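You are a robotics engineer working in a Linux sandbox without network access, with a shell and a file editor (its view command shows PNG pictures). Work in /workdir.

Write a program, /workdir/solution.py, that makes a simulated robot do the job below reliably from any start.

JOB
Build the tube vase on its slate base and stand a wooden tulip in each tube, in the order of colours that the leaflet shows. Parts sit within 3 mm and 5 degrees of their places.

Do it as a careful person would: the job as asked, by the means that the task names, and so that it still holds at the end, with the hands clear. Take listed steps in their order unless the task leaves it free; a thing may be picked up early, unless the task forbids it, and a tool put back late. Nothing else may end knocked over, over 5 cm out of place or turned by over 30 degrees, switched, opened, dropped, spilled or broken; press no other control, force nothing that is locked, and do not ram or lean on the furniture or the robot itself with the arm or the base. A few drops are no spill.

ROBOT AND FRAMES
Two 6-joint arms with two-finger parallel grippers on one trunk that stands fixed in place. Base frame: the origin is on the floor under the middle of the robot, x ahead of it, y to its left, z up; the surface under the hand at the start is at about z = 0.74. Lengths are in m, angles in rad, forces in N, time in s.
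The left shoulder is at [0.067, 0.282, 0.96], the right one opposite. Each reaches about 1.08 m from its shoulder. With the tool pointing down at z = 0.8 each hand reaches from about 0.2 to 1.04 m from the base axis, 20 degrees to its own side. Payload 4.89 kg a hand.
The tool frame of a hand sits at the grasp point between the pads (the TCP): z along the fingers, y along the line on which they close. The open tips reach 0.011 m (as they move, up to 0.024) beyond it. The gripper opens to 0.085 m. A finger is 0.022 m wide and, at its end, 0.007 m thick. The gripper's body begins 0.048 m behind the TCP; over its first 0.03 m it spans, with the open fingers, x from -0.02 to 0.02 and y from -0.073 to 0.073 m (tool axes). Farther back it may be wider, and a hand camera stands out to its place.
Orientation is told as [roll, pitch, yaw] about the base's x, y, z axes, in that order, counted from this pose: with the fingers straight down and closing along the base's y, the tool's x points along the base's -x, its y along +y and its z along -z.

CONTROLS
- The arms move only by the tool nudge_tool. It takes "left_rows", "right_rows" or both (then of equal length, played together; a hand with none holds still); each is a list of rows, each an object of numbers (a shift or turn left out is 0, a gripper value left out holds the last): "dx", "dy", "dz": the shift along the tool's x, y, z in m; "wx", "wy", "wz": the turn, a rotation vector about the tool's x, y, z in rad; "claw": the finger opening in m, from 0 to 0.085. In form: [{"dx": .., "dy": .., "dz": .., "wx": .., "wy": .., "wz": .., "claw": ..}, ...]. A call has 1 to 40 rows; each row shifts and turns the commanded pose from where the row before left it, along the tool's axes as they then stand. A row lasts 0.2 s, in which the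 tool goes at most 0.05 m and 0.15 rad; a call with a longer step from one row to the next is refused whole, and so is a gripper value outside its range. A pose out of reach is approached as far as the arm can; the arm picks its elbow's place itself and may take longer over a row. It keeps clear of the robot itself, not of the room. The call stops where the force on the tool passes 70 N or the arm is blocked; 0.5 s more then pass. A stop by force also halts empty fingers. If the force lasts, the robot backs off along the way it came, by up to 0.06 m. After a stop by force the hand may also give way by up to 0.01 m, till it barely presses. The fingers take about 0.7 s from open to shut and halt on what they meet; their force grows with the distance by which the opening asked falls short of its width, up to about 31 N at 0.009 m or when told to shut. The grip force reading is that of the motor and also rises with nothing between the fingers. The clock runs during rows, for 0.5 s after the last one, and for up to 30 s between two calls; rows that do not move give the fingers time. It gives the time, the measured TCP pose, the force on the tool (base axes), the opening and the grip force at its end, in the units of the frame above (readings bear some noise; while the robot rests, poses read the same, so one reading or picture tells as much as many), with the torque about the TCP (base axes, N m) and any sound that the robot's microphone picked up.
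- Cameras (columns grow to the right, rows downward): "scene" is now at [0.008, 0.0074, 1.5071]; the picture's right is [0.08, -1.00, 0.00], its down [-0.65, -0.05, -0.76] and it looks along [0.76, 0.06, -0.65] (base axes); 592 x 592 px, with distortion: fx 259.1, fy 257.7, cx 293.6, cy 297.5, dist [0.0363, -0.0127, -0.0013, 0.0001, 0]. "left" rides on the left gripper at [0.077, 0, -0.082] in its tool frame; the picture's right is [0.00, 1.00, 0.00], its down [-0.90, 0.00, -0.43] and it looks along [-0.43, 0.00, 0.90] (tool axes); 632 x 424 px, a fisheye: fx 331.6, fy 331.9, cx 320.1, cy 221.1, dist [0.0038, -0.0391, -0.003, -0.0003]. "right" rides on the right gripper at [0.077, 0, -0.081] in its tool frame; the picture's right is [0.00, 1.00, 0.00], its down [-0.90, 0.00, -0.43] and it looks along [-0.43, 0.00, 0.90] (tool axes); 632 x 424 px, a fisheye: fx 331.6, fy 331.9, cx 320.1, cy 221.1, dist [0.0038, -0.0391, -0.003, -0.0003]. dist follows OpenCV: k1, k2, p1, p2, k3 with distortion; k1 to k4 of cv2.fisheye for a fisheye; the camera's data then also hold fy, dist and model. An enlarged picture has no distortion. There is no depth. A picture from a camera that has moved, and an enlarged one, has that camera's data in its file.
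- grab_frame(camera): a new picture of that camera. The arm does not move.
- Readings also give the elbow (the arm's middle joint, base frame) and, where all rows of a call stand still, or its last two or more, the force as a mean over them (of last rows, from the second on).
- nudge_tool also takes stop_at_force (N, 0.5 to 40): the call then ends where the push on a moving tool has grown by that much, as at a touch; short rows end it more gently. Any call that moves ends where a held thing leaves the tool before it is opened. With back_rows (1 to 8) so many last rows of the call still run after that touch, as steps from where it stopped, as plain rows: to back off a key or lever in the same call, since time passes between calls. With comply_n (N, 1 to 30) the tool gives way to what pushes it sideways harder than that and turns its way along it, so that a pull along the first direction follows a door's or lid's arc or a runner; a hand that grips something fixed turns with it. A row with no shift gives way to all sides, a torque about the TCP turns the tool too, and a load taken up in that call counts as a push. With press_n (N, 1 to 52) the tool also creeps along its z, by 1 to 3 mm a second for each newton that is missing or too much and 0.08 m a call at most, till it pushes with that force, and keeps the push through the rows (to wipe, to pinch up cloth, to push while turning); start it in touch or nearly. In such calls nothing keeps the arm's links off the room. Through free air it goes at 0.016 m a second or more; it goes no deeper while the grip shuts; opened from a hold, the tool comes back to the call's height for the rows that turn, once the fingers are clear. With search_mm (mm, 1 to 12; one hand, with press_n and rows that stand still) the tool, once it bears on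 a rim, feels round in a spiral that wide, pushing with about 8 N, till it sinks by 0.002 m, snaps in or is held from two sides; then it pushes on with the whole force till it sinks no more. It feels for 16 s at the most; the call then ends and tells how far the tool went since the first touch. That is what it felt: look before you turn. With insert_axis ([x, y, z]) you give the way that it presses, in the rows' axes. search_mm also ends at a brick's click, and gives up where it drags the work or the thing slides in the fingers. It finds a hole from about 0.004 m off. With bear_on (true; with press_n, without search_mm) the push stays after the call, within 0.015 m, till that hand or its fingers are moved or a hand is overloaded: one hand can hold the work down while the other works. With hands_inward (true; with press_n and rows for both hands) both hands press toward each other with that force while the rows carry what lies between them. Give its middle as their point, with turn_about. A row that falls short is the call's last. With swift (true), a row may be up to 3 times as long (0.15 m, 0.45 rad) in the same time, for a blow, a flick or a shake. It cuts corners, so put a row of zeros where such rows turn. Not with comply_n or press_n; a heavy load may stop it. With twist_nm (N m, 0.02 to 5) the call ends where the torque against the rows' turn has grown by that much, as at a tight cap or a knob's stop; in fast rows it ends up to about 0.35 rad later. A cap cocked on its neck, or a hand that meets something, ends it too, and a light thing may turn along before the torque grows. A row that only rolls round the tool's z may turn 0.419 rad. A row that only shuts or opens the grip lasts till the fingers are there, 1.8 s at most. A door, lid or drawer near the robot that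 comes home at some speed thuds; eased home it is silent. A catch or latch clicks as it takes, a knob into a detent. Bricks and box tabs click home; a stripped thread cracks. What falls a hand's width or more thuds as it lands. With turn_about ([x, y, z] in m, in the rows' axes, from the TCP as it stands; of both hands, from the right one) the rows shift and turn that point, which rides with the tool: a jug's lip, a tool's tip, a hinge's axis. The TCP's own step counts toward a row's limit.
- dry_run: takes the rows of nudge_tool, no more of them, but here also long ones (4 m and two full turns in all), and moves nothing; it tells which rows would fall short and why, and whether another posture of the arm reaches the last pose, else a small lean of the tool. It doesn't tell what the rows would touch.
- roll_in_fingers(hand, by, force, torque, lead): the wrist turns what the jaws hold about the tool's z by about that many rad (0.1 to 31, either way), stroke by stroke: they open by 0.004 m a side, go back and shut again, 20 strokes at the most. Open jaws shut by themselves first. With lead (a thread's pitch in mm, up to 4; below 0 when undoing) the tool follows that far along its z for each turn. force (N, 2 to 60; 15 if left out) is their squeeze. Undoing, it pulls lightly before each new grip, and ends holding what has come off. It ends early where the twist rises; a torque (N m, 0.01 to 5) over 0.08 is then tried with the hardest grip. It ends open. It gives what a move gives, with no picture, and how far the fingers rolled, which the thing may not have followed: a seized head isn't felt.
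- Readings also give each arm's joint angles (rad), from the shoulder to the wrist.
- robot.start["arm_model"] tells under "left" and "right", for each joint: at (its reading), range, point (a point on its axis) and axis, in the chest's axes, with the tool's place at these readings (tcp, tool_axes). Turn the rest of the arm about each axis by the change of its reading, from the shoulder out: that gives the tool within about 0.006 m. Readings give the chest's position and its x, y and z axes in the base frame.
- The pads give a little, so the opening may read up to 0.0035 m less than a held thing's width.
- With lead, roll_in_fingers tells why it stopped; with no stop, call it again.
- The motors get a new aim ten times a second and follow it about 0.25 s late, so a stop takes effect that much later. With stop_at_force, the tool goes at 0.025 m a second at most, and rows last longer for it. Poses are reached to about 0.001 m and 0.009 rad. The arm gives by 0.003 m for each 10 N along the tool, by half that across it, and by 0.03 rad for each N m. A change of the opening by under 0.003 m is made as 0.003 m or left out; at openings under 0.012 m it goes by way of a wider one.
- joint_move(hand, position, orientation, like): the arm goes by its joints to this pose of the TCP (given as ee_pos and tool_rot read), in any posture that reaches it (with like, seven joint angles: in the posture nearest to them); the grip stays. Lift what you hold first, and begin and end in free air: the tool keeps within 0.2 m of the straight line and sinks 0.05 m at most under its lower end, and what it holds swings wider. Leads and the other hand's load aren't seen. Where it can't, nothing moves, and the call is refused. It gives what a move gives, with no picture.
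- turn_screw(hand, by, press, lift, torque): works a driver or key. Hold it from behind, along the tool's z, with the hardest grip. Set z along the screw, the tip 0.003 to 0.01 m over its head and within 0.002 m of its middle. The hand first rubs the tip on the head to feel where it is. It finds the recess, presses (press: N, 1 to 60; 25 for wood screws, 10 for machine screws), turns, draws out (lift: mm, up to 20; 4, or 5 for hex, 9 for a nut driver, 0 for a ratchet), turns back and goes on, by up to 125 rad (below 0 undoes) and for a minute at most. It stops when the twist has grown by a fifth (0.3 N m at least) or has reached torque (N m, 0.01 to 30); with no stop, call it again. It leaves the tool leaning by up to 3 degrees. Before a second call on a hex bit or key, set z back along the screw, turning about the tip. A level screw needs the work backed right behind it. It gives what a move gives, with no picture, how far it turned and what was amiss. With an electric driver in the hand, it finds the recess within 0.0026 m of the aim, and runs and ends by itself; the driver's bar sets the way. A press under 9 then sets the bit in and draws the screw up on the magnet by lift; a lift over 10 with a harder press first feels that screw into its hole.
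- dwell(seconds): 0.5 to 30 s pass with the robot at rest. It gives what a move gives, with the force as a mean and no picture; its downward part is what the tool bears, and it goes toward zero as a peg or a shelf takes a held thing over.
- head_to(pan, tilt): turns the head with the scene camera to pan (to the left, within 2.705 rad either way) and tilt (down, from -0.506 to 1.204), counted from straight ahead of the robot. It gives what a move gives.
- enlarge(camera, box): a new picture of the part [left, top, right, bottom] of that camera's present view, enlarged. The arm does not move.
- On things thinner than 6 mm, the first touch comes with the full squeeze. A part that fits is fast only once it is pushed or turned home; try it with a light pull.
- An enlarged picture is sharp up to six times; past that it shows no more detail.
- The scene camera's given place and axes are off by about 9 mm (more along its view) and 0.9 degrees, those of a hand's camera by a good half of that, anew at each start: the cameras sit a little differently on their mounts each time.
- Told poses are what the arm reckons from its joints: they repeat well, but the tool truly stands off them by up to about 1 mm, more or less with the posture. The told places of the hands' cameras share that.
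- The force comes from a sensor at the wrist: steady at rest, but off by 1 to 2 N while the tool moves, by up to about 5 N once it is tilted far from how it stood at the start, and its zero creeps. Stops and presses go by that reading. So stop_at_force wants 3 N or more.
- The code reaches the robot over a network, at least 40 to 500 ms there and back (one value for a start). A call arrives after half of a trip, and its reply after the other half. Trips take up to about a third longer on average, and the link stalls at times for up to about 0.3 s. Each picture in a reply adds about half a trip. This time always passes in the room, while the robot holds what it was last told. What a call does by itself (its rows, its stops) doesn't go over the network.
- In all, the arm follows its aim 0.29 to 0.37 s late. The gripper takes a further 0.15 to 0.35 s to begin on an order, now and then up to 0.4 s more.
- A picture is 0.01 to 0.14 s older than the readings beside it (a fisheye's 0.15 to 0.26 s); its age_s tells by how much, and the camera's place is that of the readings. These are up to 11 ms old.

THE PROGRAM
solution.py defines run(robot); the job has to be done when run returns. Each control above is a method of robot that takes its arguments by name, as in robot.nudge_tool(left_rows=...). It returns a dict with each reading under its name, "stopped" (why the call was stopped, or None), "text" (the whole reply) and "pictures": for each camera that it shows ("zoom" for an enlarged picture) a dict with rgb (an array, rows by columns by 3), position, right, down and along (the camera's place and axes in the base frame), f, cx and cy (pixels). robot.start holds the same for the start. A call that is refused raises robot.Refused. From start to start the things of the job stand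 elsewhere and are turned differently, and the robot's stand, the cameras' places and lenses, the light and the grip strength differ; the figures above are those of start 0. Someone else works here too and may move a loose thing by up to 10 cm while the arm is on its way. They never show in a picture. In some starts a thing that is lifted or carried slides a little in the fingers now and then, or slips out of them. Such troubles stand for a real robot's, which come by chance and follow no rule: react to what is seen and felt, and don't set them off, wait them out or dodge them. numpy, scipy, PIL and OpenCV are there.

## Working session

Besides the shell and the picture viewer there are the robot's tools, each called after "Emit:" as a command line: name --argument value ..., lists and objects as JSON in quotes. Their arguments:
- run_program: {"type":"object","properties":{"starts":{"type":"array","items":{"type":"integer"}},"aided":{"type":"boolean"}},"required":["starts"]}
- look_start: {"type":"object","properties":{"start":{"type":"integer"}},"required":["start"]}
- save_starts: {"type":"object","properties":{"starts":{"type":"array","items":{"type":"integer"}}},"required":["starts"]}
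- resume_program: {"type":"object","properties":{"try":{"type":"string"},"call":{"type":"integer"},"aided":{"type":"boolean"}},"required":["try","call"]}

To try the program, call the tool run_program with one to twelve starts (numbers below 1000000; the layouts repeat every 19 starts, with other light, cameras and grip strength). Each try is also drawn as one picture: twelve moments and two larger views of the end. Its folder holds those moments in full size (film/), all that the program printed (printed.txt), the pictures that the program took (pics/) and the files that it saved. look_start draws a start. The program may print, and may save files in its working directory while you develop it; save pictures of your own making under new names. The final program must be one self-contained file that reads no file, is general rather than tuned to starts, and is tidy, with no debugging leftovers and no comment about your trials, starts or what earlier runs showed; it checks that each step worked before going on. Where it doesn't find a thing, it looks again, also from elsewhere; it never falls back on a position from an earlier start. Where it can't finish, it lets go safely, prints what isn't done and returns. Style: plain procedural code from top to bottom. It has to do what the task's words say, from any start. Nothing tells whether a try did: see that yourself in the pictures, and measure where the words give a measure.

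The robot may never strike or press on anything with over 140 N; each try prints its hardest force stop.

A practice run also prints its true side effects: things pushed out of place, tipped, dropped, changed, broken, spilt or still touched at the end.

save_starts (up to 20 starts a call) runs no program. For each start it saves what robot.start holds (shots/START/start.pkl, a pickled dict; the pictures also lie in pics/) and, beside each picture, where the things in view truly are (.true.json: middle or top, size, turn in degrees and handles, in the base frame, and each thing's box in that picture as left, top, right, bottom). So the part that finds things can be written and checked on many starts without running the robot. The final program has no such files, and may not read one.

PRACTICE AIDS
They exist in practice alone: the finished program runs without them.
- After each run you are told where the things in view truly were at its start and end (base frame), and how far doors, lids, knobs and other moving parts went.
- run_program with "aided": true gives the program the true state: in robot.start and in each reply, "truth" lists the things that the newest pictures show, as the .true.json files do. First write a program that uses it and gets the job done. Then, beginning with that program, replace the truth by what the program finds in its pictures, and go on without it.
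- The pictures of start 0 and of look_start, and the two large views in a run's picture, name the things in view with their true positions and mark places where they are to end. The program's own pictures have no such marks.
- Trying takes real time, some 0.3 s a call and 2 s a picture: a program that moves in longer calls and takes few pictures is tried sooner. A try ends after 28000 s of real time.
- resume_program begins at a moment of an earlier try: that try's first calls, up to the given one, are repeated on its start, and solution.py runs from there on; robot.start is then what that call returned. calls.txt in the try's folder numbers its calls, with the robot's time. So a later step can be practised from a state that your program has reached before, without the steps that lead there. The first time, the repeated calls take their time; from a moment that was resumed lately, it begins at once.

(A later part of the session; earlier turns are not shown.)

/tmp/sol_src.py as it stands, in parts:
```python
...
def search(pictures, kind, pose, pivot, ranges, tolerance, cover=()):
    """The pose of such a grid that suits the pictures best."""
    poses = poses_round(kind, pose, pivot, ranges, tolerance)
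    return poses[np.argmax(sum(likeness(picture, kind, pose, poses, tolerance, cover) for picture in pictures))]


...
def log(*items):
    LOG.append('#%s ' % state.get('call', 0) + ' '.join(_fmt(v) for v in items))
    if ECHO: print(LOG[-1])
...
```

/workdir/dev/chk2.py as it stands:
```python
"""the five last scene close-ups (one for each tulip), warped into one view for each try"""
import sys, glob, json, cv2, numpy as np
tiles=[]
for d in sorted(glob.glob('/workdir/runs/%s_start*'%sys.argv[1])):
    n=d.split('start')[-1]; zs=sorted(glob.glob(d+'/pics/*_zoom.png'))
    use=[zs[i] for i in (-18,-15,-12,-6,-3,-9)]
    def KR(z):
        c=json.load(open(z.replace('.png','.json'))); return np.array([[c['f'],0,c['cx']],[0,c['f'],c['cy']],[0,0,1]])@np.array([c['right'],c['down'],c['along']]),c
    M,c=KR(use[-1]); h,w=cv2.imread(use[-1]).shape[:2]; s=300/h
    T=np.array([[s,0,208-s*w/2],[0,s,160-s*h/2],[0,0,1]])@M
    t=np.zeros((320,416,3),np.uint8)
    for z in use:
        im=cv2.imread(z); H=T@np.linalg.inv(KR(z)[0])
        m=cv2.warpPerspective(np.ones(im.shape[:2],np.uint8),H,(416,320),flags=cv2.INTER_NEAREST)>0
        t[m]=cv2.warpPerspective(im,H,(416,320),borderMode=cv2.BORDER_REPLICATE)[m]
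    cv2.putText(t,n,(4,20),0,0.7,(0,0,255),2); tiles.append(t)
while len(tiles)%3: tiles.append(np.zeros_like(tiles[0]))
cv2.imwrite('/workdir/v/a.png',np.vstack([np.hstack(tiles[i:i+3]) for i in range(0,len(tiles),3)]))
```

```bash
cd /workdir; cat src/30_vision*; cat src/55_finders*
```

```text
# ---------------------------------------------------------------------------------------------
# Pictures
# ---------------------------------------------------------------------------------------------

def told_pose(picture):
    pose = shift(*picture["position"])
    u, _, v = np.linalg.svd(np.array([picture["right"], picture["down"], picture["along"]]).T)
    pose[:3, :3] = u @ v
    return pose


def camera_pose(picture):
    """Where the camera truly was: its told pose, corrected for how it sits on its mount."""
    return picture["told"] @ state["correction"][picture["camera"]]


def to_pixels(picture, points):
    local = apply(inverse(camera_pose(picture)), points)
    return local[..., :2] / np.maximum(local[..., 2:], 1e-3) * picture["f"] + (picture["cx"], picture["cy"])


def in_view(picture, pixels, border=3):
    return ((pixels > border) & (pixels < np.array(picture["rgb"].shape[1::-1]) - 1 - border)).all(axis=-1)


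def sample(image, pixels):
    """The image's values at any array of pixel places; zero outside it."""
    flat = pixels.reshape(-1, 2).astype(np.float32)
    grid = np.pad(flat, ((0, -len(flat) % 1024), (0, 0))).reshape(-1, 1024, 2)
    values = cv2.remap(image, grid, None, cv2.INTER_LINEAR).reshape(-1, *image.shape[2:])
    return values[:len(flat)].reshape(pixels.shape[:-1] + image.shape[2:])


def photograph(camera, points):
    """An enlarged picture that takes in these points."""
    lens = state["lens"][camera]
    pose = told_pose(lens) if camera == "scene" else tool_pose(camera) @ state["mount"][camera]
    local = apply(inverse(pose @ state["correction"][camera]), points)
    radius = np.hypot(local[:, 0], local[:, 1]) + 1e-9
    off_axis = np.arctan2(radius, local[:, 2])
    spread = np.tan(np.minimum(off_axis, 1.2)) if camera == "scene" else off_axis
    pixels = local[:, :2] * (spread / radius)[:, None] * lens["f"] + (lens["cx"], lens["cy"])
    size = np.array(lens["rgb"].shape[1::-1])
    low = np.clip(pixels.min(axis=0), 0, size - 40)
    high = np.clip(pixels.max(axis=0), low + 40, size)
    picture = state["robot"].enlarge(camera=camera, box=[int(v) for v in (*low, *high)])["pictures"]["zoom"]
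    picture.update(camera=camera, told=told_pose(picture), cover=covering_boxes(camera))
    picture["image"] = cv2.GaussianBlur(picture["rgb"].astype(np.float32), (0, 0), 0.7)
    return picture


def around(middle, radius):
    """Six points at this distance round a place."""
    return np.asarray(middle) + radius * np.vstack([np.eye(3), -np.eye(3)])


def corners_of(kind, pose, margin=0.0):
    boxes = SHAPES[kind]["boxes"]
    halves = boxes[:, 3:6] + boxes[:, 6:] * (1, 1, 0) + margin
    signs = np.array(list(itertools.product((-1, 1), repeat=3)))
    return apply(pose, (boxes[:, None, :3] + halves[:, None] * signs).reshape(-1, 3))


def placed_boxes(kind, pose):
    """A thing's bulk as a list of (pose, half sizes, rounding)."""
    return [(pose @ shift(*box[:3]), box[3:6], box[6]) for box in SHAPES[kind]["boxes"]]


def covering_boxes(camera, hands=HANDS):
    """The grippers and arms as they now stand, for what they hide from this camera."""
    boxes = []
    for hand in hands:
        tool, gap = tool_pose(hand), finger_gap(hand)
        tips = finger_reach(gap)
        for side in (-1, 1):
            boxes.append((tool @ shift(0, side * (gap / 2 + 0.004), tips - 0.019), np.array([0.012, 0.0055, 0.021]), 0))
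            boxes.append((tool @ shift(0, side * (gap / 2 + 0.016), tips - 0.05), np.array([0.015, 0.018, 0.016]), 0))
        boxes.append((tool @ shift(z=-0.075), np.array([0.02, 0.045 + gap / 3, 0.026]), 0))
        if hand != camera:
            boxes.append((tool @ shift(z=-0.16), np.array([0.0, 0.0, 0.075]), 0.05))
            boxes.append((tool @ shift(0.07, 0, -0.097), np.array([0.035, 0.018, 0.022]), 0))
            boxes += [(shift(*ball[:3]), np.full(3, 0.048), 0) for ball in arm_balls(hand, tool[None])[0][0]]
    return boxes


def hidden(eye, points, boxes):
    """Which of the points lie behind one of the boxes, seen from the eye."""
    result = np.zeros(len(points), bool)
    for pose, half, rounding in boxes:
        back = inverse(pose)
        half = half + np.array([0.7, 0.7, 0.0]) * rounding - 0.0004
        start = apply(back, eye)
        rays = apply(back, points) - start + 1e-9
        first, second = (-half - start) / rays, (half - start) / rays
        enter, leave = np.minimum(first, second).max(axis=1), np.maximum(first, second).min(axis=1)
        result |= (enter < leave) & (enter < 1) & (leave > 0)
    return result


def edges_facing(kind, eye):
    """The edge points of a shape that can be seen from an eye in its own frame."""
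    shape = SHAPES[kind]
    edges = shape["edges"]
    for (*ends, spacing), side in itertools.product(shape.get("profile", ()), (-1, 1)):
        (radius, z), (widening, rise) = ends[0], np.subtract(ends[1], ends[0])
        grazing = (radius + (eye[2] - z) * widening / rise) / np.hypot(eye[0], eye[1])
        if abs(grazing) < 1:
            bearing = np.arctan2(eye[1], eye[0]) + side * np.arccos(grazing)
            flank = [(radius * np.cos(bearing), radius * np.sin(bearing), z) for radius, z in ends]
            edges = np.vstack([edges, line(*flank, spacing, 0.0006)])
    if "profile" in shape or shape.get("clear"):
        return edges
    return edges[~hidden(eye, edges[:, :3], placed_boxes(kind, np.eye(4)))]


def visible_edges(picture, kind, pose, cover=()):
    """Points and directions, in the base frame, of a thing's edges that this picture should show."""
    eye = camera_pose(picture)[:3, 3]
    edges = edges_facing(kind, apply(inverse(pose), eye))
    points, directions = apply(pose, edges[:, :3]), edges[:, 3:] @ pose[:3, :3].T
    keep = in_view(picture, to_pixels(picture, points)) & ~hidden(eye, points, picture["cover"] + list(cover))
    return points[keep], directions[keep]


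# ---------------------------------------------------------------------------------------------
# Matching a shape to pictures
# ---------------------------------------------------------------------------------------------

def edge_field(image, blur, weight=1.0):
    """The direction of the edges as (cos, sin) of twice their angle; faint edges count almost as strong ones."""
    lifted = np.sqrt(image + 6.0)
    dx = cv2.Sobel(lifted, cv2.CV_32F, 1, 0) / 8
    dy = cv2.Sobel(lifted, cv2.CV_32F, 0, 1) / 8
    xx, yy, xy = (dx * dx).sum(axis=2), (dy * dy).sum(axis=2), (dx * dy).sum(axis=2)
    strength = xx + yy
    field = np.dstack([yy - xx, -2 * xy]) * (weight / (strength + max(0.004, 6 * np.median(strength))))[..., None]
    return cv2.GaussianBlur(field, (0, 0), blur) - cv2.GaussianBlur(field, (0, 0), 2.5 * blur + 2)


def agreement(picture, points, directions, moves, tolerance):
    """For each move of these edge points, and for each point, how well it then lies on an edge of the picture."""
    distance = np.median(apply(inverse(camera_pose(picture)), points)[:, 2])
    blur = round(max(0.8, tolerance * picture["f"] / distance) * 2) / 2
    if ("field", blur) not in picture:
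        picture["field", blur] = edge_field(picture["image"], blur, picture.get("weight", 1.0))
    to_camera = (inverse(camera_pose(picture)) @ moves).astype(np.float32)
    axes = to_camera[:, :3, :3].transpose(0, 2, 1)
    local, along = points.astype(np.float32) @ axes + to_camera[:, None, :3, 3], directions.astype(np.float32) @ axes
    flat = local[..., :2] / np.maximum(local[..., 2:], 1e-3)
    x, y = np.moveaxis(along[..., :2] - flat * along[..., 2:], -1, 0)
    field = sample(picture["field", blur], flat * picture["f"] + (picture["cx"], picture["cy"]))
    return (field[..., 0] * (x * x - y * y) + field[..., 1] * 2 * x * y) / (x * x + y * y + 1e-9)


def greenness(image):
    red, green, blue = np.moveaxis(image + 8, -1, 0)
    return np.clip(np.log(green / np.maximum(red, blue)) / 0.25, 0, 1)


def stem_tints(picture, guess, poses, cover, spacing):
    """For each of many poses of a tulip near a guess, how green the picture is along what it shows of the stem."""
    heights = np.arange(0.003, HEAD[0][1], spacing)[:, None]
    stem = guess[:3, 3] + heights * guess[:3, 2]
    shown = in_view(picture, to_pixels(picture, stem)) & ~hidden(camera_pose(picture)[:3, 3], stem, picture["cover"] + list(cover))
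    if "green" not in picture:
        picture["green"] = greenness(picture["image"])
    if not shown.any():
        return np.zeros((len(poses), 0))
    return sample(picture["green"], to_pixels(picture, poses[:, None, :3, 3] + heights[shown] * poses[:, None, :3, 2]))


def likeness(picture, kind, guess, poses, tolerance, cover=()):
    """For each of many poses near a guess, how well the shape's edges lie on the picture's, and a tulip's stem on green."""
    points, directions = visible_edges(picture, kind, guess, cover)
    if len(points) < 20:
        return np.zeros(len(poses))
    some, scores = slice(None, None, 1 + len(points) // 220), []
    for batch in np.array_split(poses, 1 + len(poses) // 2000):
        scores.append(agreement(picture, points[some], directions[some], batch @ inverse(guess), tolerance).mean(axis=1))
        if kind == "tulip":
            tints = stem_tints(picture, guess, batch, cover, 0.008)
            scores[-1] += 0.2 * (tints - 0.5).sum(axis=1) / max(8, tints.shape[1])
    return np.concatenate(scores)


def poses_round(kind, pose, pivot, ranges, tolerance):
    """A grid of poses round `pose`; `ranges` gives its reach along and about the pivot's axes."""
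    lever = np.linalg.norm(corners_of(kind, inverse(pivot) @ pose), axis=1).max()
    steps = 1.6 * tolerance * np.array([1, 1, 1, 1 / lever, 1 / lever, 1 / lever])
    axes = [np.arange(-int(r / s), int(r / s) + 1) * s for r, s in zip(ranges, steps)]
    twists = np.stack(np.meshgrid(*axes, indexing="ij"), axis=-1).reshape(-1, 6)
    moves = np.tile(np.eye(4), (len(twists), 1, 1))
    moves[:, :3, 3], moves[:, :3, :3] = twists[:, :3], Rotation.from_rotvec(twists[:, 3:]).as_matrix()
    return pivot @ moves @ inverse(pivot) @ pose


def search(pictures, kind, pose, pivot, ranges, tolerance, cover=()):
    """The pose of such a grid that suits the pictures best."""
    poses = poses_round(kind, pose, pivot, ranges, tolerance)
    return poses[np.argmax(sum(likeness(picture, kind, pose, poses, tolerance, cover) for picture in pictures))]


def edge_offsets(picture, kind, pose, reach, cover):
    """For each visible edge point: the point, the way across the edge, and how far the pictured edge lies that way."""
    points, directions = visible_edges(picture, kind, pose, cover)
    if len(points) < 10:
        return np.zeros((0, 3)), np.zeros((0, 3)), np.zeros(0), np.zeros(0)
    camera = camera_pose(picture)
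    local, along = apply(inverse(camera), points), directions @ camera[:3, :3]
    flat = local[:, :2] / local[:, 2:]
    tangent = unit(along[:, :2] - flat * along[:, 2:])
    normal = tangent[:, ::-1] * (-1, 1)
    pixel_size = local[:, 2] / picture["f"]
    span = max(1.5, reach / np.median(pixel_size))
    across = np.arange(-np.ceil(span) - 1.5, np.ceil(span) + 1.6, 0.5)
    places = (flat * picture["f"] + (picture["cx"], picture["cy"]))[:, None] + across[:, None] * normal[:, None]
    profile = np.sqrt(sum(sample(picture["image"], places + o * tangent[:, None]) for o in (-2, -1, 0, 1, 2)) / 5 + 6)
    slope = np.linalg.norm(profile[:, 2:] - profile[:, :-2], axis=2)
    before, here, after, across = slope[:, :-2], slope[:, 1:-1], slope[:, 2:], across[2:-2]
    merit = here * (here >= before) * (here > after) * np.exp(-0.5 * (across / span) ** 2)
    best = np.arange(len(points)), merit.argmax(axis=1)
    found = across[best[1]] + 0.25 * (before - after)[best] / np.minimum((before - 2 * here + after)[best], -1e-6)
    trust = (merit[best] > 0) * here[best] ** 2 / (here[best] ** 2 + 0.1 ** 2)
    ways = unit(np.c_[normal, -(normal * flat).sum(axis=1)])
    offsets = np.where(trust > 0, found, 0) * pixel_size * np.hypot(ways[:, 0], ways[:, 1])
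    return points, ways @ camera[:3, :3].T, offsets, trust


def refine(pictures, kind, pose, pivot, slack, cover=(), reaches=(0.003, 0.002, 0.0013, 0.001, 0.001)):
    """Fits the pose to the edges; `slack` is how far it may stray along and about the pivot's axes.

    Gives the pose, the share of the edges that it explains, and the fit's information matrix.
    """
    back, total = inverse(pivot), np.zeros(6)
    stiffness = np.diag(1 / np.maximum(slack, 1e-6) ** 2)
    share, information = 0.0, np.zeros((6, 6))
    for reach in reaches:
        parts = [edge_offsets(picture, kind, pose, reach, cover) for picture in pictures]
        points, ways, offsets, trust = (np.concatenate(part) for part in zip(*parts))
        if len(points) < 20:
            return pose, 0.0, information
        ways = ways @ pivot[:3, :3]
        jacobian = np.hstack([ways, np.cross(apply(back, points), ways)])
        change = np.zeros(6)
        for scale in (reach / 2, reach / 3, reach / 3):
            weights = trust / (1 + ((offsets - jacobian @ change) / scale) ** 2) / 0.001 ** 2
            information = jacobian.T @ (jacobian * weights[:, None])
            change = np.linalg.solve(information + stiffness, jacobian.T @ (weights * offsets) - stiffness @ total)
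        total += change
        pose = pivot @ step_of(change) @ back @ pose
        share = np.mean(trust * (np.abs(offsets - jacobian @ change) < 0.0006))
    return pose, share, information


def top_view(picture, middle, height, radius, cell):
    """The level plane at this height, as seen from above, with x along the rows and y along the columns."""
    offsets = np.arange(-int(radius / cell), int(radius / cell) + 1) * cell
    x, y = np.meshgrid(middle[0] + offsets, middle[1] + offsets, indexing="ij")
    points = np.dstack([x, y, np.full_like(x, height)])
    pixels = to_pixels(picture, points)
    fineness = cell * picture["f"] / np.linalg.norm(camera_pose(picture)[:3, 3] - (*middle[:2], height))
    image = cv2.GaussianBlur(picture["image"], (0, 0), max(0.3, 0.35 * fineness))
    return sample(image, pixels), in_view(picture, pixels), points


def scan(picture, kind, middle, radius, yaws, skip=()):
    """The likeliest pose of a flat part within `radius` of a place, at one of these yaws, but not on the `skip` boxes."""
    shape, cell = SHAPES[kind], 0.002
    edges = shape["edges"][np.abs(shape["edges"][:, 2] - shape["height"]) < 1e-6]
    image, inside, points = top_view(picture, middle, state["table"] + shape["height"], radius + 0.17, cell)
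    field = edge_field(np.where(inside[..., None], image, picture["image"].mean(axis=(0, 1))), 0.9)
    eye = camera_pose(picture)[:3, 3]
    free = ~hidden(eye, 2 * points.reshape(-1, 3) - eye, skip).reshape(inside.shape)
    field *= cv2.erode((inside & free).astype(np.float32), np.ones((5, 5)))[..., None]
    size = (cv2.getOptimalDFTSize(len(field)),) * 2
    spectra = [np.fft.rfft2(field[..., k], size) for k in range(2)]
    near = np.linalg.norm(points[..., :2] - middle[:2], axis=2) < radius
    best = (-1.0, None)
    for yaw in yaws:
        spin = turn(z=yaw)
        cells = tuple(np.round(apply(spin, edges[:, :3])[:, :2] / cell).astype(int).T)
        along = edges[:, 3:] @ spin[:3, :3].T
        total = 0
        for spectrum, values in zip(spectra, (along[:, 1] ** 2 - along[:, 0] ** 2, 2 * along[:, 0] * along[:, 1])):
            pattern = np.zeros(size, np.float32)
            np.add.at(pattern, cells, values / len(edges))
            total = total + spectrum * np.conj(np.fft.rfft2(pattern))
        scores = np.fft.irfft2(total, size)[:len(field), :len(field)] * near
        at = np.unravel_index(scores.argmax(), scores.shape)
        if scores[at] > best[0]:
            best = (scores[at], shift(*points[at][:2], state["table"]) @ spin)
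    return best[1]


# ---------------------------------------------------------------------------------------------
# Finding the tubes, the uprights, the tulips and the order of the colours
# ---------------------------------------------------------------------------------------------

STANDING = np.array([0.01, 0.01, 0.0004, 0.002, 0.002, 0.1])
LYING = np.array([0.002, 0.01, 0.001, 0.0, 0.003, 0.1])


def patch(middle, depth, width, height):
    """The corners of a box that stands on `middle` and reaches this far ahead, aside and up."""
    return np.array([np.add(middle, (x, y, z)) for x in (-depth, depth) for y in (-width, width) for z in (0, height)])


def glassiness(picture, poses, known):
    """For tubes in these poses: how much greener they are than their ground, and how much of them is in view."""
    tint = np.log((picture["image"][..., 1] + 12) / (picture["image"][..., 0] + 12))
    free = np.ones_like(tint)
    for pose in known:
        outline = to_pixels(picture, apply(pose, SHAPES["tube"]["edges"][:, :3] * (1.15, 1.15, 1)))
        cv2.fillConvexPoly(free, cv2.convexHull(np.clip(outline, -9999, 9999).astype(np.int32)), 0)
    axis = poses[:, None, :3, 3] + np.linspace(0.008, TUBE_LENGTH - 0.008, 10)[:, None] * poses[:, None, :3, 2]
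    aside = np.cross(unit(axis - camera_pose(picture)[:3, 3]), poses[:, None, :3, 2])
    values = [sample(tint, to_pixels(picture, axis + offset * unit(aside))) for offset in (-0.018, -0.006, 0.006, 0.018)]
    contrast = np.minimum(values[1] - values[0], values[2] - values[3]) + 0.5 * (values[1] + values[2] - values[0] - values[3])
    pixels = to_pixels(picture, axis)
    seen = in_view(picture, pixels, 20) * sample(free, pixels) * np.minimum(1, (aside ** 2).sum(axis=2) / 0.35)
    return (np.clip(contrast / 0.2, -0.5, 1) * (np.abs(contrast) < 1) * seen).mean(axis=1), seen.mean(axis=1)


def close_ups(kind, pose, cameras, margin=0.015):
    return [photograph(camera, corners_of(kind, pose, margin)) for camera in cameras]


def find_tubes(pictures, middle, radius, count, known=()):
    """Up to `count` poses of tubes that stand on the table round a place, other than the known ones."""
    offsets = np.arange(-radius, radius, 0.004)
    feet = np.array([shift(middle[0] + x, middle[1] + y, state["table"]) for x in offsets for y in offsets])
    found, cover, cameras = [], all_but(), sorted({picture["camera"] for picture in pictures})
    for _ in range(count + 4):
        scores, shares = np.sum([glassiness(picture, feet, [*known, *found]) for picture in pictures], axis=0)
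        scores /= shares + 0.3
        guess, score = feet[scores.argmax()], scores.max()
        if score < 0.3 or len(found) == count:
            break
        closer = close_ups("tube", guess, cameras, 0.025)
        pose = search(closer, "tube", guess, guess, (0.016, 0.016, 0, 0, 0, 0), 0.001, cover)
        pose, share, _ = refine(closer, "tube", pose, pose, STANDING * (1, 1, 1, 1, 1, 0), cover)
        log('tube', pose[:2, 3], score, share)
        if share > 0.5 and all(apart(pose, other) > 0.024 for other in [*known, *found]):
            found.append(shift(*pose[:2, 3], state["table"]))
        feet = feet[(scores > min(0.1, np.median(scores))) & (np.linalg.norm(feet[:, :3, 3] - guess[:3, 3], axis=1) > 0.02)]
    return found


def find_upright(pictures, name, guess, reach):
    """The pose of a standing upright near the guess, or None."""
    cover = all_but(name)
    pose = search(pictures, "upright", guess, guess, (reach, reach, 0, 0, 0, 0.1), 0.001, cover)
    pose, share, _ = refine(pictures, "upright", pose, pose, np.array([0.01, 0.01, 0.001, 0.01, 0.005, 0.05]), cover)
    log('upright', pose[:3, 3], twist_of(pose)[3:], share)
    return pose if share > 0.6 else None


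def hue_of(colour):
    """A colour as a point in the colour wheel, with the camera's flattening of bright tones undone."""
    hue, saturation, _ = cv2.cvtColor(np.float32([[colour / (262 - colour)]]), cv2.COLOR_RGB2HSV)[0, 0]
    return saturation * np.array([np.cos(np.radians(hue)), np.sin(np.radians(hue))])


def flower_colour(pictures, pose):
    """The colour of a tulip's head where it is darkest, because sunlight washes the colours out."""
    points = apply(pose, np.vstack([ring(0, 0, z, radius)[:, :3] for z in np.arange(0.214, 0.234, 0.002) for radius in (0.006, 0.0115)]))
    colours = np.vstack([sample(picture["image"], to_pixels(picture, points)) for picture in pictures])
    return np.median(colours[np.argsort(colours.sum(axis=1))[:len(colours) // 4]], axis=0)


def lying(foot, heading):
    """The pose of a round part that lies level, with its x upward."""
    return shift(*foot) @ turn(z=heading) @ turn(y=np.pi / 2) @ turn(z=np.pi)


def find_tulips(pictures, middle, radius, height):
    """The poses of the tulips that lie at this height round a place."""
    views = [top_view(picture, middle, height, radius, 0.002) for picture in pictures]
    green, points = np.mean([greenness(image) * inside for image, inside, _ in views], axis=0).astype(np.float32), views[0][2]
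    centre, tracks = (len(green) - 1) / 2, []
    for heading in np.arange(-90, 90, 1.5):
        to_image = cv2.getRotationMatrix2D((centre, centre), heading, 1)
        ridge = cv2.blur(cv2.warpAffine(green, to_image, green.shape, flags=cv2.INTER_LINEAR | cv2.WARP_INVERSE_MAP), (3, 80))
        ridge -= np.maximum(np.roll(ridge, 6, axis=1), np.roll(ridge, -6, axis=1))
        tracks.append(cv2.warpAffine(ridge, to_image, green.shape))
    headings, scores = np.radians(np.argmax(tracks, axis=0) * 1.5 - 90), np.max(tracks, axis=0)
    found = []
    while scores.max() > 0.4:
        at = np.unravel_index(scores.argmax(), scores.shape)
        way = np.array([np.cos(headings[at]), np.sin(headings[at]), 0])
        scores[(np.abs((points - points[at]) @ np.cross((0, 0, 1), way)) < 0.02) & (np.abs((points - points[at]) @ way) < 0.2)] = 0
        track = points[at] + np.arange(-0.2, 0.2, 0.001)[:, None] * way
        profile = sum(greenness(sample(picture["image"], to_pixels(picture, track))) for picture in pictures)
        pivot = shift(*track[np.convolve(profile, np.ones(200), "same").argmax()]) @ turn(z=headings[at])
        fits = []
        for guess in (pivot @ lying((-0.1, 0, 0), 0), pivot @ lying((0.1, 0, 0), np.pi)):
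            pose = search(pictures, "tulip", guess, pivot, (0.01, 0.005, 0, 0, 0, 0.05), 0.001)
            fits.append(refine(pictures, "tulip", pose, pivot, LYING, reaches=(0.0013, 0.001, 0.001)))
        matches = [sum(likeness(picture, "tulip", fit[0], fit[0][None], 0.001)[0] for picture in pictures) for fit in fits]
        pose, share, _ = fits[np.argmax(matches)]
        log('tulip', apply(pose, (0, 0, 0.1245)), pose[:3, 2], [fit[1] for fit in fits], matches)
        if share > 0.3 and is_there(pictures, "tulip", pose, ()):
            found.append(pose)
    return found


def find_leaflet(picture, middle):
    guess = shift(*middle)
    pose = search([picture], "leaflet", guess, guess, (0.1, 0.14, 0, 0, 0, 0.14), 0.003)
    slack = np.array([0.02, 0.02, 0.002, 0.005, 0.02, 0.1])
    pose, share, _ = refine([picture], "leaflet", pose, pose, slack, reaches=(0.006, 0.003, 0.002, 0.001))
    log('leaflet', pose[:3, 3], twist_of(pose)[3:], share)
    return pose if share > 0.25 else None


def read_strip(camera, leaflet):
    """The colours of the five flowers in the leaflet's view from above, from left to right. None if unclear."""
    picture = photograph(camera, apply(leaflet, around(on_leaflet(*STRIP), 0.075)))
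    pose, share, _ = refine([picture], "leaflet", leaflet, leaflet, np.array([0.005, 0.005, 0.005, 0.003, 0.003, 0.003]))
    colours = []
    for place in range(-2, 3):
        dot = [on_leaflet(STRIP[0] + place * DOT_PITCH + a, STRIP[1] + b) for a, b in ring(0, 0, 0, 0.002, 12)[:, :2]]
        colours.append(np.median(sample(picture["image"], to_pixels(picture, apply(pose, dot))), axis=0))
    log('strip', share, np.round(colours))
    return colours if share > 0.6 else None
```

```bash
cd /workdir; python dev/chk2.py 037; grep -n "there tube" runs/037_*/log.txt | awk '{print}' | sed 's/runs\/037_start//; s/log.txt//' | sort -k5 -n | awk '{ if ($5 < 0.03) print }' | grep -v "^136" | head -40; echo; grep -n "TROUBLE" runs/037_*/log.txt | grep -v 136 
```

```text
runs/037_start129/log.txt:135:#204 TROUBLE the left hand has no free way to [0.682 0.117 0.947]
runs/037_start130/log.txt:100:#162 TROUBLE the vase no longer stands as it did
runs/037_start131/log.txt:383:#570 TROUBLE the tulip 2 does not lie in the fingers as it should
runs/037_start132/log.txt:291:#444 TROUBLE the tulip 3 does not lie in the fingers as it should
runs/037_start132/log.txt:398:#593 TROUBLE the tulip 5 does not lie in the fingers as it should
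runs/037_start133/log.txt:229:#351 TROUBLE the right hand was stopped: stopped in row 5 (right hand): the held thing left the tool; the commanded pose is now the measured one
runs/037_start138/log.txt:207:#313 TROUBLE the right hand was stopped: stopped in row 5 (right hand): the held thing left the tool; the commanded pose is now the measured one
runs/037_start138/log.txt:497:#744 TROUBLE the fingers are 0 mm apart, and the tulip 3 is 7 mm across
runs/037_start138/log.txt:498:#747 TROUBLE the left hand has no free way to [0.44 0.29 1.24]
```

View /workdir/v/a.png

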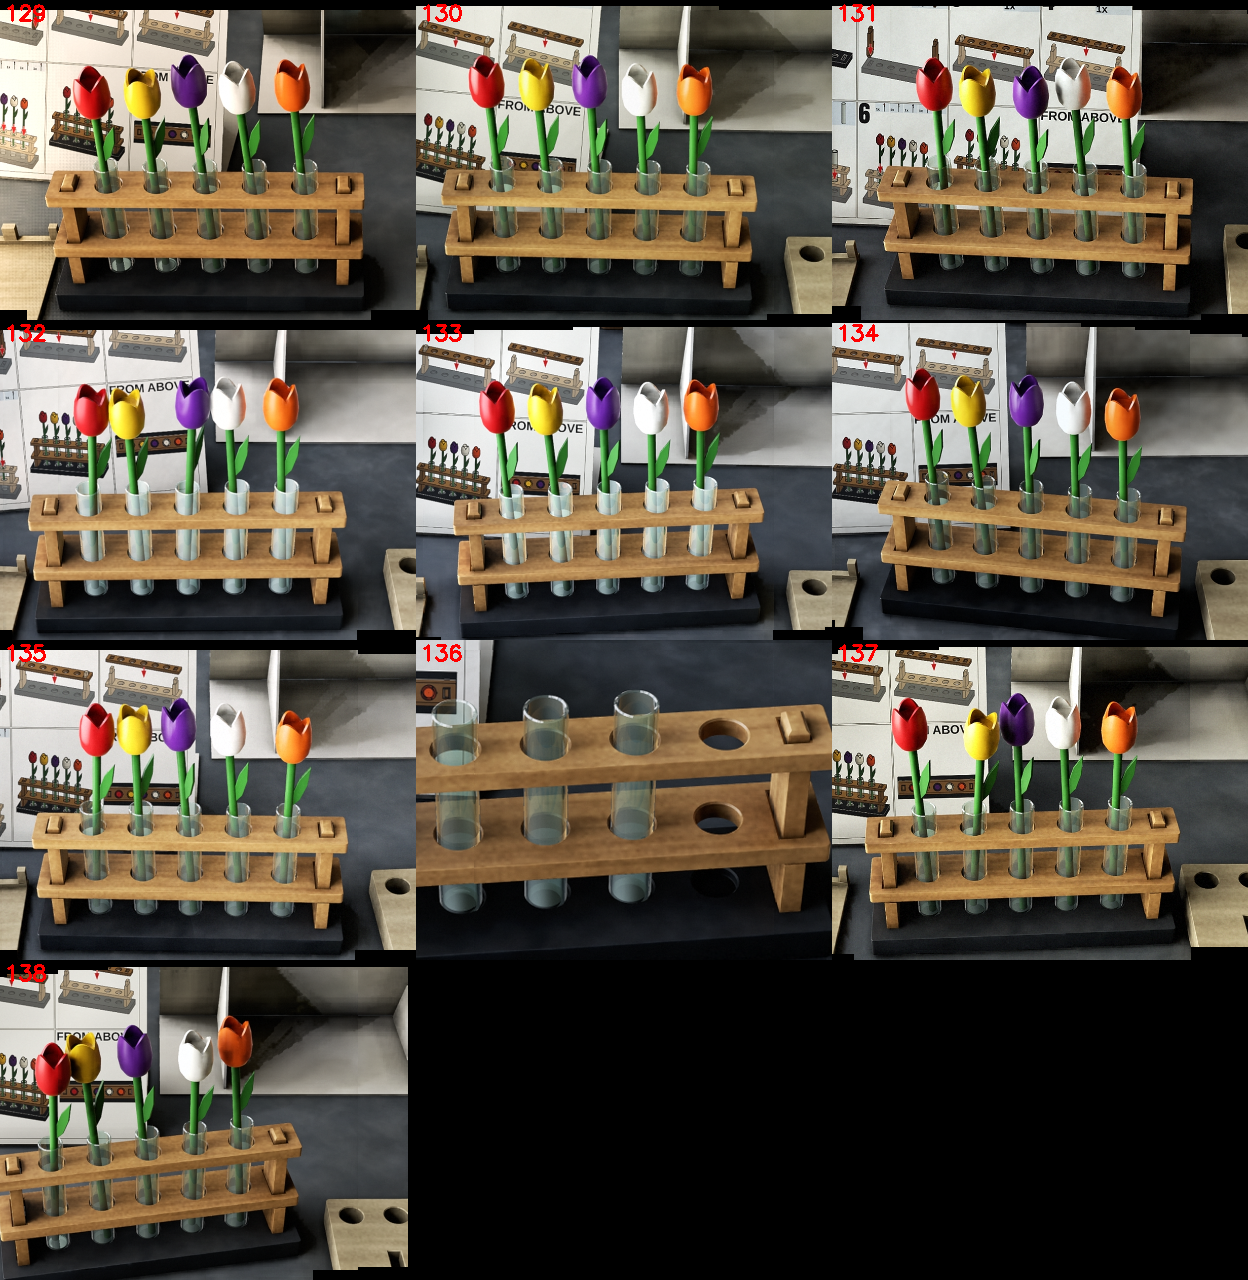

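```bash
cd /workdir; grep -h "there tube" runs/037_start129/log.txt | head -3; cat > /tmp/st.py <<'E'
import re,glob,numpy as np
rows=[]
for f in sorted(glob.glob('/workdir/runs/03[3-7]_start*/log.txt'))+sorted(glob.glob('/workdir/runs/02[0-3]_start*/log.txt')):
    L=open(f).read().split('\n')
    for i,l in enumerate(L):
        m=re.search(r'there tube (\S+) \[([^\]]*)\] \[([^\]]*)\]',l)
        if m:
            v=[float(x) for x in m.group(2).replace(',',' ').split()]; n=[int(float(x)) for x in m.group(3).replace(',',' ').split()]
            rows.append((float(m.group(1)),v,n,f.split('/')[-2],L[i-1][:150]))
rows.sort(key=lambda r:r[0])
print(len(rows))
seen={}
for r in rows:
    if r[0]<0.025:
        seen[r[3]]=seen.get(r[3],0)+1
        if seen[r[3]]<6: print(r)
E
python /tmp/st.py
```

```text
#226    there tube 0.1684 [0.19 0.2 0.23 0.94] [258 132 270 60]
#229    there tube 0.1095 [0.16 0.14 0.26 0.66] [172 88 180 60]
#232    there tube 0.1007 [0.21 0.14 0.21 0.73] [175 132 265 60]
1185
(-0.6043, [0.09, 0.15, 0.16, -0.46], [86, 44, 90, 17], '037_start136', '#1001 spot tube 5 [-1.231 -0.0132 -0.0008 0 -0.0031 0.3342] E(-0.2 0.8 -0.2 tilt 90)')
(-0.5844, [0.07, 0.14, 0.16, -0.44], [86, 44, 90, 17], '037_start136', '#849 spot tube 5 [-0.6349 -0.3476 -0.0027 0 -0.0034 1.798] E(-0.2 0.5 -0.2 tilt 90)')
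(-0.5755, [0.08, 0.14, 0.16, -0.44], [86, 44, 90, 17], '037_start136', '#1153 spot tube 5 [-0.441 -0.2416 -0.0022 0 -0.0026 2.631] E(0.0 0.5 -0.3 tilt 90)')
(-0.5429, [0.08, 0.14, 0.16, -0.4], [86, 44, 90, 17], '037_start136', '#697 spot tube 5 [-0.6436 -0.1741 -0.0025 0 -0.0025 1.189] E(-0.1 0.5 -0.1 tilt 90)')
(-0.5227, [0.08, 0.14, 0.16, -0.38], [86, 44, 90, 17], '037_start136', '#583 spot tube 5 [-0.5962 0.0536 -0.0015 0 -0.0029 1.403] E(0.1 0.5 -0.1 tilt 90)')
(-0.2406, [0.02, 0.03, 0.02, -0.1], [14, 58, 252, 60], '023_start116', '#284 seated tube 5 [-1.823 1.085 -3.469] 0.4467 E(-3.5 -46.8 -3.1 tilt 0)')
(-0.2335, [0.03, 0.01, 0.02, -0.09], [17, 49, 258, 60], '037_start138', '#332 seated tube 4 [0.5406 -0.0449 -2.217] 0.4803 E(17.6 -92.6 -2.4 tilt 0)')
(-0.2102, [-0.04, 0.03, 0.02, -0.07], [18, 58, 234, 60], '037_start133', '#370 seated tube 1 [0.4756 1.769 -0.8103] 0.3867 E(4.9 -45.6 -1.5 tilt 0)')
(-0.1856, [-0.04, 0.01, 0.03, -0.05], [12, 55, 252, 60], '023_start116', '#287 seated tube 5 [0.1411 1.646 -3.643] 0.3404 E(-2.7 -94.2 -3.3 tilt 0)')
(-0.1578, [-0.0, 0.03, 0.02, -0.02], [18, 46, 201, 60], '022_start105', '#298 seated tube 1 [-1.32 0.0542 -2.375] 0.3653 E(-107.0 -18.0 15.9 tilt 0)')
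(-0.1439, [0.05, 0.03, 0.03, -0.0], [15, 43, 258, 60], '023_start116', '#293 seated tube 5 [-1.296 -0.4342 1.499] 0.3499 E(-155.5 -34.3 19.9 tilt 0)')
(-0.1352, [0.03, 0.04, 0.03, 0.0], [17, 52, 258, 60], '022_start105', '#292 seated tube 1 [0.1788 1.028 0.3529] 0.1534 E(-7.2 -93.9 0.6 tilt 0)')
(-0.1307, [0.07, 0.02, 0.04, 0.01], [15, 53, 188, 60], '037_start138', '#335 seated tube 4 [0.0929 0.4631 -2.59] 0.4374 E(24.4 -139.8 -2.8 tilt 0)')
(-0.09001, [-0.0, -0.02, 0.03, 0.05], [14, 46, 172, 60], '037_start133', '#373 seated tube 1 [0.6339 1.21 -1.701] 0.4702 E(10.1 -93.3 -2.4 tilt 0)')
(-0.006668, [0.11, 0.03, 0.17, 0.73], [82, 44, 90, 18], '023_start107', '#382 spot tube 4 [0.8598 0.1295 -0.0051 0.0006 -0.0122 0] E(0.2 -0.2 -0.4 tilt 0)')
(0.002059, [0.28, 0.26, 0.15, 0.14], [5, 19, 92, 40], '037_start131', '#294 hold tube 5 [0.5423 -0.1843 -0.1024 -0.238 14.01 0.0033] [0.4575 0.3974] E(0.3 -0.4 0.8 tilt 0) E(0.3 -0.8 0.8 tilt 0)')
(0.002591, [0.18, 0.15, 0.02, 0.85], [258, 114, 78, 60], '023_start111', '#394 hold tube 1 [-3.389 0.5352 -0.3223 2.268 -21.21 0.0236] [0.5107 0.4424] E(2.4 -1.5 -0.8 tilt 0) E(0.6 -0.4 -1.1 tilt 0)')
(0.01521, [0.16, 0.17, 0.04, 0.71], [172, 88, 100, 40], '022_start104', '#467 hold tube 5 [0.3659 -0.044 -0.5351 -0.2224 4.196 0.0044] [0.3152 0.2741] E(1.1 -0.0 2.4 tilt 0) E(1.3 0.0 1.8 tilt 0)')
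(0.02079, [0.11, 0.06, 0.14, 0.77], [86, 44, 90, 19], '023_start117', '#224 spot tube 2 [0.8787 0.1888 -0.0177 -0.004 -0.016 -0] E(1.3 -0.2 -1.0 tilt 0)')
(0.02087, [0.13, 0.06, 0.2, 0.43], [86, 44, 90, 19], '023_start108', '#272 spot tube 4 [1.287 0.3835 -0.0004 -0.0014 -0.0008 -0] E(0.8 1.4 0.2 tilt 0)')
(0.02352, [0.24, 0.07, 0.04, 0.9], [172, 88, 83, 40], '022_start101', '#322 hold tube 1 [0.2611 0.6716 -0.26 0.674 2.246 -0.0138] [0.3624 0.3152] E(0.7 -1.2 0.3 tilt 0) E(0.2 -0.8 0.1 tilt 0)')
(0.02419, [0.15, 0.1, 0.04, 0.67], [172, 88, 79, 40], '023_start109', '#237 hold tube 5 [-0.8464 0.4878 0.1786 -1.421 -6.591 -0.0005] [0.259 0.2252] E(1.1 1.2 0.4 tilt 1) E(0.5 1.2 0.6 tilt 1)')
(0.02443, [0.21, 0.13, 0.04, 0.79], [172, 88, 84, 40], '037_start129', '#426 hold tube 4 [-1.799 -0.7534 0.6068 0.4762 -2.079 0.0168] [0.3439 0.2991] E(1.0 1.2 -0.4 tilt 1) E(0.7 -0.6 0.2 tilt 1)')
(0.02465, [0.04, 0.16, 0.17, 0.68], [86, 44, 90, 18], '023_start116', '#371 spot tube 2 [-0.3083 0.497 -0.0133 -0.0009 -0.0102 0] E(-0.1 1.2 0.7 tilt 0)')
```

```bash
cd /workdir; sed -n 118,160p runs/037_start129/log.txt | cut -c1-220; echo ------; sed -n 90,108p runs/037_start130/log.txt | cut -c1-220; echo -----; sed -n 485,520p runs/037_start138/log.txt | cut -c1-220
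```

```text
#187 place 0.112 ([-0.0028 0.0004 0] -1.585)
#189 vase [0.3 -0.4681 0.0149 -0.006 0.0003 0.6435] E(-0.3 -0.1 -1.0 tilt 0)
#189    there vase 0.2405 [0.28 0.39 0.29 0] [12 225 285 0]
#190 watch 1.714 [0.4945 0.0296 1.089] ([0.2955 -0.9553 0] 0.3)
#193   side [2.096 0.2056 0.1486] 0.7687
#193 hold narrow rail [0.3447 -0.155 -0.6108 -1.966 -1.086 -0.5398] [0.7617 0.6624] E(0.1 0.7 -0.6 tilt 0) E(-0.1 0.4 -1.2 tilt 0)
#193    there narrow rail 0.1784 [0.4 0.3 0.3 0] [86 362 115 0]
#196   side [2.027 0.1635 0.4777] 0.7847
#196 hold narrow rail [-0.7947 0.0517 -0.1625 -1.687 -0.7842 -0.378] [0.8293 0.7211] E(-0.0 0.3 -0.7 tilt 0) E(0.0 1.1 -0.9 tilt 0)
#196    there narrow rail 0.2001 [0.39 0.32 0.32 0] [86 359 115 0]
   #201 t=299 stopped in row 16 (left hand): force
#201 lowered [0.5418 0.2327] [0.6352 7.669 13.52] [-0.5 0 0.8] True
#203   side [2.32 -0.1486 0.4444] 0.7428
#203 hold narrow rail [-0.2265 -0.2761 0.0283 -1.539 -42.01 -1.424] [0.813 0.7073] E(0.4 0.8 -1.4 tilt 3) E(0.1 0.8 -1.3 tilt 3)
#203    there narrow rail 0.1901 [0.39 0.32 0.31 0] [86 350 105 0]
#203 misfit 0.4956 7.753 0.05507
#204 place 0.1112 ([0.041 -0.0054 0] -1.582)
#204 TROUBLE the left hand has no free way to [0.682 0.117 0.947]
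#208 rests [-2 1 1.3]
#208 plan 1.285 (narrow rail left) ([-0.1998 0.009 0] -1.616)
#208 put down narrow rail ((False [0.6779 0.0935 0.7452] [0 0 1] ([0.0406 -0.0067 0] -1.615) ([0.0406 -0.0067 0] -1.615)))
#211 touch [1.17 0.0939 -0.1881] [-1.3 0.4 3.7]
#211 put [1.17 0.0939 -0.1881] [-1.3 0.4 3.7]
#217 spot slate [0.3969 -0.5229 0.2354 -0.0384 0.0255 -2.234] E(0.1 -0.7 -0.8 tilt 0)
#217    there vase 0.2458 [0.33 0.33 0.3 0] [1092 1188 794 0]
#220 seated wide rail [0.1559 -0.1823 0.0859] 0.1036 E(0.3 0.1 -0.7 tilt 0)
#220    there wide rail 0.2288 [0.35 0.4 0.35 0] [254 657 192 0]
#223 spot narrow rail [1.975 -0.2562 0.0426 0.0277 0.0012 -4.565] E(0.8 0.2 -0.8 tilt 0)
#223    there narrow rail 0.2203 [0.36 0.34 0.37 0] [266 714 286 0]
#226 spot tube 1 [-0.0818 0.0125 0.1295 0.0044 -0.0114 0] E(0.6 -0.9 -0.7 tilt 0)
#226    there tube 0.1684 [0.19 0.2 0.23 0.94] [258 132 270 60]
#229 spot tube 2 [0.3562 0.3197 0.0335 0.0004 -0.0142 0] E(-0.0 -0.3 -0.8 tilt 0)
#229    there tube 0.1095 [0.16 0.14 0.26 0.66] [172 88 180 60]
#232 spot tube 3 [-0.2369 0.2424 0.0268 -0.0017 -0.0099 -0] E(0.7 -0.7 -0.8 tilt 0)
#232    there tube 0.1007 [0.21 0.14 0.21 0.73] [175 132 265 60]
#235 spot tube 4 [-0.0623 -0.0521 0.0412 -0.0054 -0.0148 0] E(-0.0 -0.1 -0.8 tilt 0)
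#235    there tube 0.1078 [0.16 0.14 0.2 0.85] [258 132 270 60]
#238 spot tube 5 [-0.1391 0.1451 0.0644 -0.0093 -0.0351 0] E(0.7 0.2 -0.8 tilt 0)
#238    there tube 0.09178 [0.16 0.13 0.16 0.6] [258 132 270 59]
#241 spot tulip 1 [-1.274 -0.1006 0.023 -0 0.0055 -3.479] E(0.1 0.6 -1.4 tilt 90)
#241    there tulip 0.1279 [0.16 0.19 0.24 0.98] [114 215 120 195]
#244 spot tulip 2 [-0.7447 -0.0854 -0.0476 0 -0.0037 -1.682] E(0.8 0.7 -1.5 tilt 90)
#244    there tulip 0.1007 [0.14 0.16 0.21 0.96] [114 222 120 200]
------
#145    there wide rail 0.268 [0.39 0.43 0.39 0] [87 190 46 0]
#150 spot wide rail [0.246 0.2404 0.0236 -0.0092 0.0002 -0.3304] E(-0.2 0.8 -0.5 tilt 0)
#150    there wide rail 0.2194 [0.36 0.39 0.34 0] [48 190 24 0]
#155 down [-0.096 -0.1471 -0.1158] False
#156 gap 0.056 24.5 [1.4 -0.5 1.5]
#160 hold wide rail [0.1626 -0.9786 0.5015 -0.788 -1.852 -1.549] [1.269 1.103] E(0.7 0.9 -1.2 tilt 1) E(-0.2 0.5 -0.7 tilt 1)
#160    there wide rail 0.2169 [0.37 0.34 0.36 0] [216 494 215 0]
#160 place 0.09978 ([-0.0001 -0.0007 0] -1.583)
#162 vase [1.302 0.5693 0.001 -0.0001 0.0099 -4.5] E(-0.0 0.8 -0.6 tilt 0)
#162    there vase -0.06112 [-0.01 0.22 0.32 0] [32 126 230 0]
#162 TROUBLE the vase no longer stands as it did
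#165 rests [-2.7 0.9 1.1 1.3 2.5 3.9]
#165 plan 0.5882 (wide rail right) ([-0 -0 0] 1.808)
#165 put down wide rail ((False [0.5758 -0.0002 0.7455] [-0 0 1] ([0 -0.0008 0] -1.332) ([0 -0.0008 0] -1.332)))
   #168 t=285 stopped in row 19 (left hand): force
#168 touch [-0.4521 -0.2282 0.1991] [1.1 0 0.5]
#168 put [-0.4521 -0.2282 0.1991] [1.1 0 0.5]
#174 spot slate [0.7177 -0.0607 0.14 0.0484 0.0279 0.5866] E(-0.6 0.1 -0.4 tilt 0)
#174    there vase 0.235 [0.31 0.28 0.29 0] [1023 722 1069 0]
-----
#728 examined tulip [0.7802 0.0979 0.8872] [0.0333 0.0614 0.9976] 0.1761 E(0.2 2.9 1.2 tilt 4)
#728    there tulip 0.08413 [0.17 0.14 0.21 0.67] [15 205 232 156]
#730 snapshot
#730 colours [0]
#730 plan inf None None
#730 rescue 1.395
#732 spot tulip 3 [4.148 6.093 -0.0055 0.0026 0.007 -62.28] E(3.3 9.6 1.2 tilt 4)
#732    there tulip 0.05687 [0 0.12 0.22 0.86] [0 51 49 39]
#737 spot tulip 3 [-2.266 -4.52 -0.009 0.0003 -0.0008 -8.678] E(1.6 4.9 1.2 tilt 4)
#737    there tulip 0.07153 [0 0.13 0.3 0.83] [0 61 30 43]
#742 down [0.2591 -0.13 0.1772] False
#743 gap 0 36.5 [-0.5 2.6 1.7]
#744 TROUBLE the fingers are 0 mm apart, and the tulip 3 is 7 mm across
#747 TROUBLE the left hand has no free way to [0.44 0.29 1.24]
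#753 spot slate [-0.6731 -0.2567 -0.0365 -0.0476 -0.0553 1.231] E(-0.1 2.1 0.1 tilt 0)
#753    there vase 0.2265 [0.29 0.27 0.3 0] [993 1919 1252 0]
#756 seated tulip 1 [-0.4719 -3.001 1.582] 3.724 E(-0.5 2.2 0.9 tilt 4)
#756    there tulip 0.1279 [0 0.19 0.23 0.91] [0 90 198 66]
#759 seated tulip 4 [2.548 -5.146 2.476] 4.248 E(2.3 2.7 1.7 tilt 4)
#759    there tulip 0.164 [0 0.22 0.26 0.89] [0 90 173 66]
#762 seated tulip 2 [2.747 -1.683 1.836] 3.427 E(0.3 2.2 1.2 tilt 4)
#762    there tulip 0.1154 [0 0.21 0.16 0.95] [0 88 159 64]
#765 seated tulip 5 [0.0046 -5.707 1.214] 4.696 E(1.0 1.8 0.4 tilt 4)
#765    there tulip 0.1582 [0 0.22 0.27 0.93] [0 60 132 44]
#768 seated tulip 3 [2.731 9.707 1.753] 5.338 E(-1.4 5.1 0.8 tilt 5)
#768    there tulip 0.05296 [0 0.11 0.23 0.93] [0 90 192 66]
```

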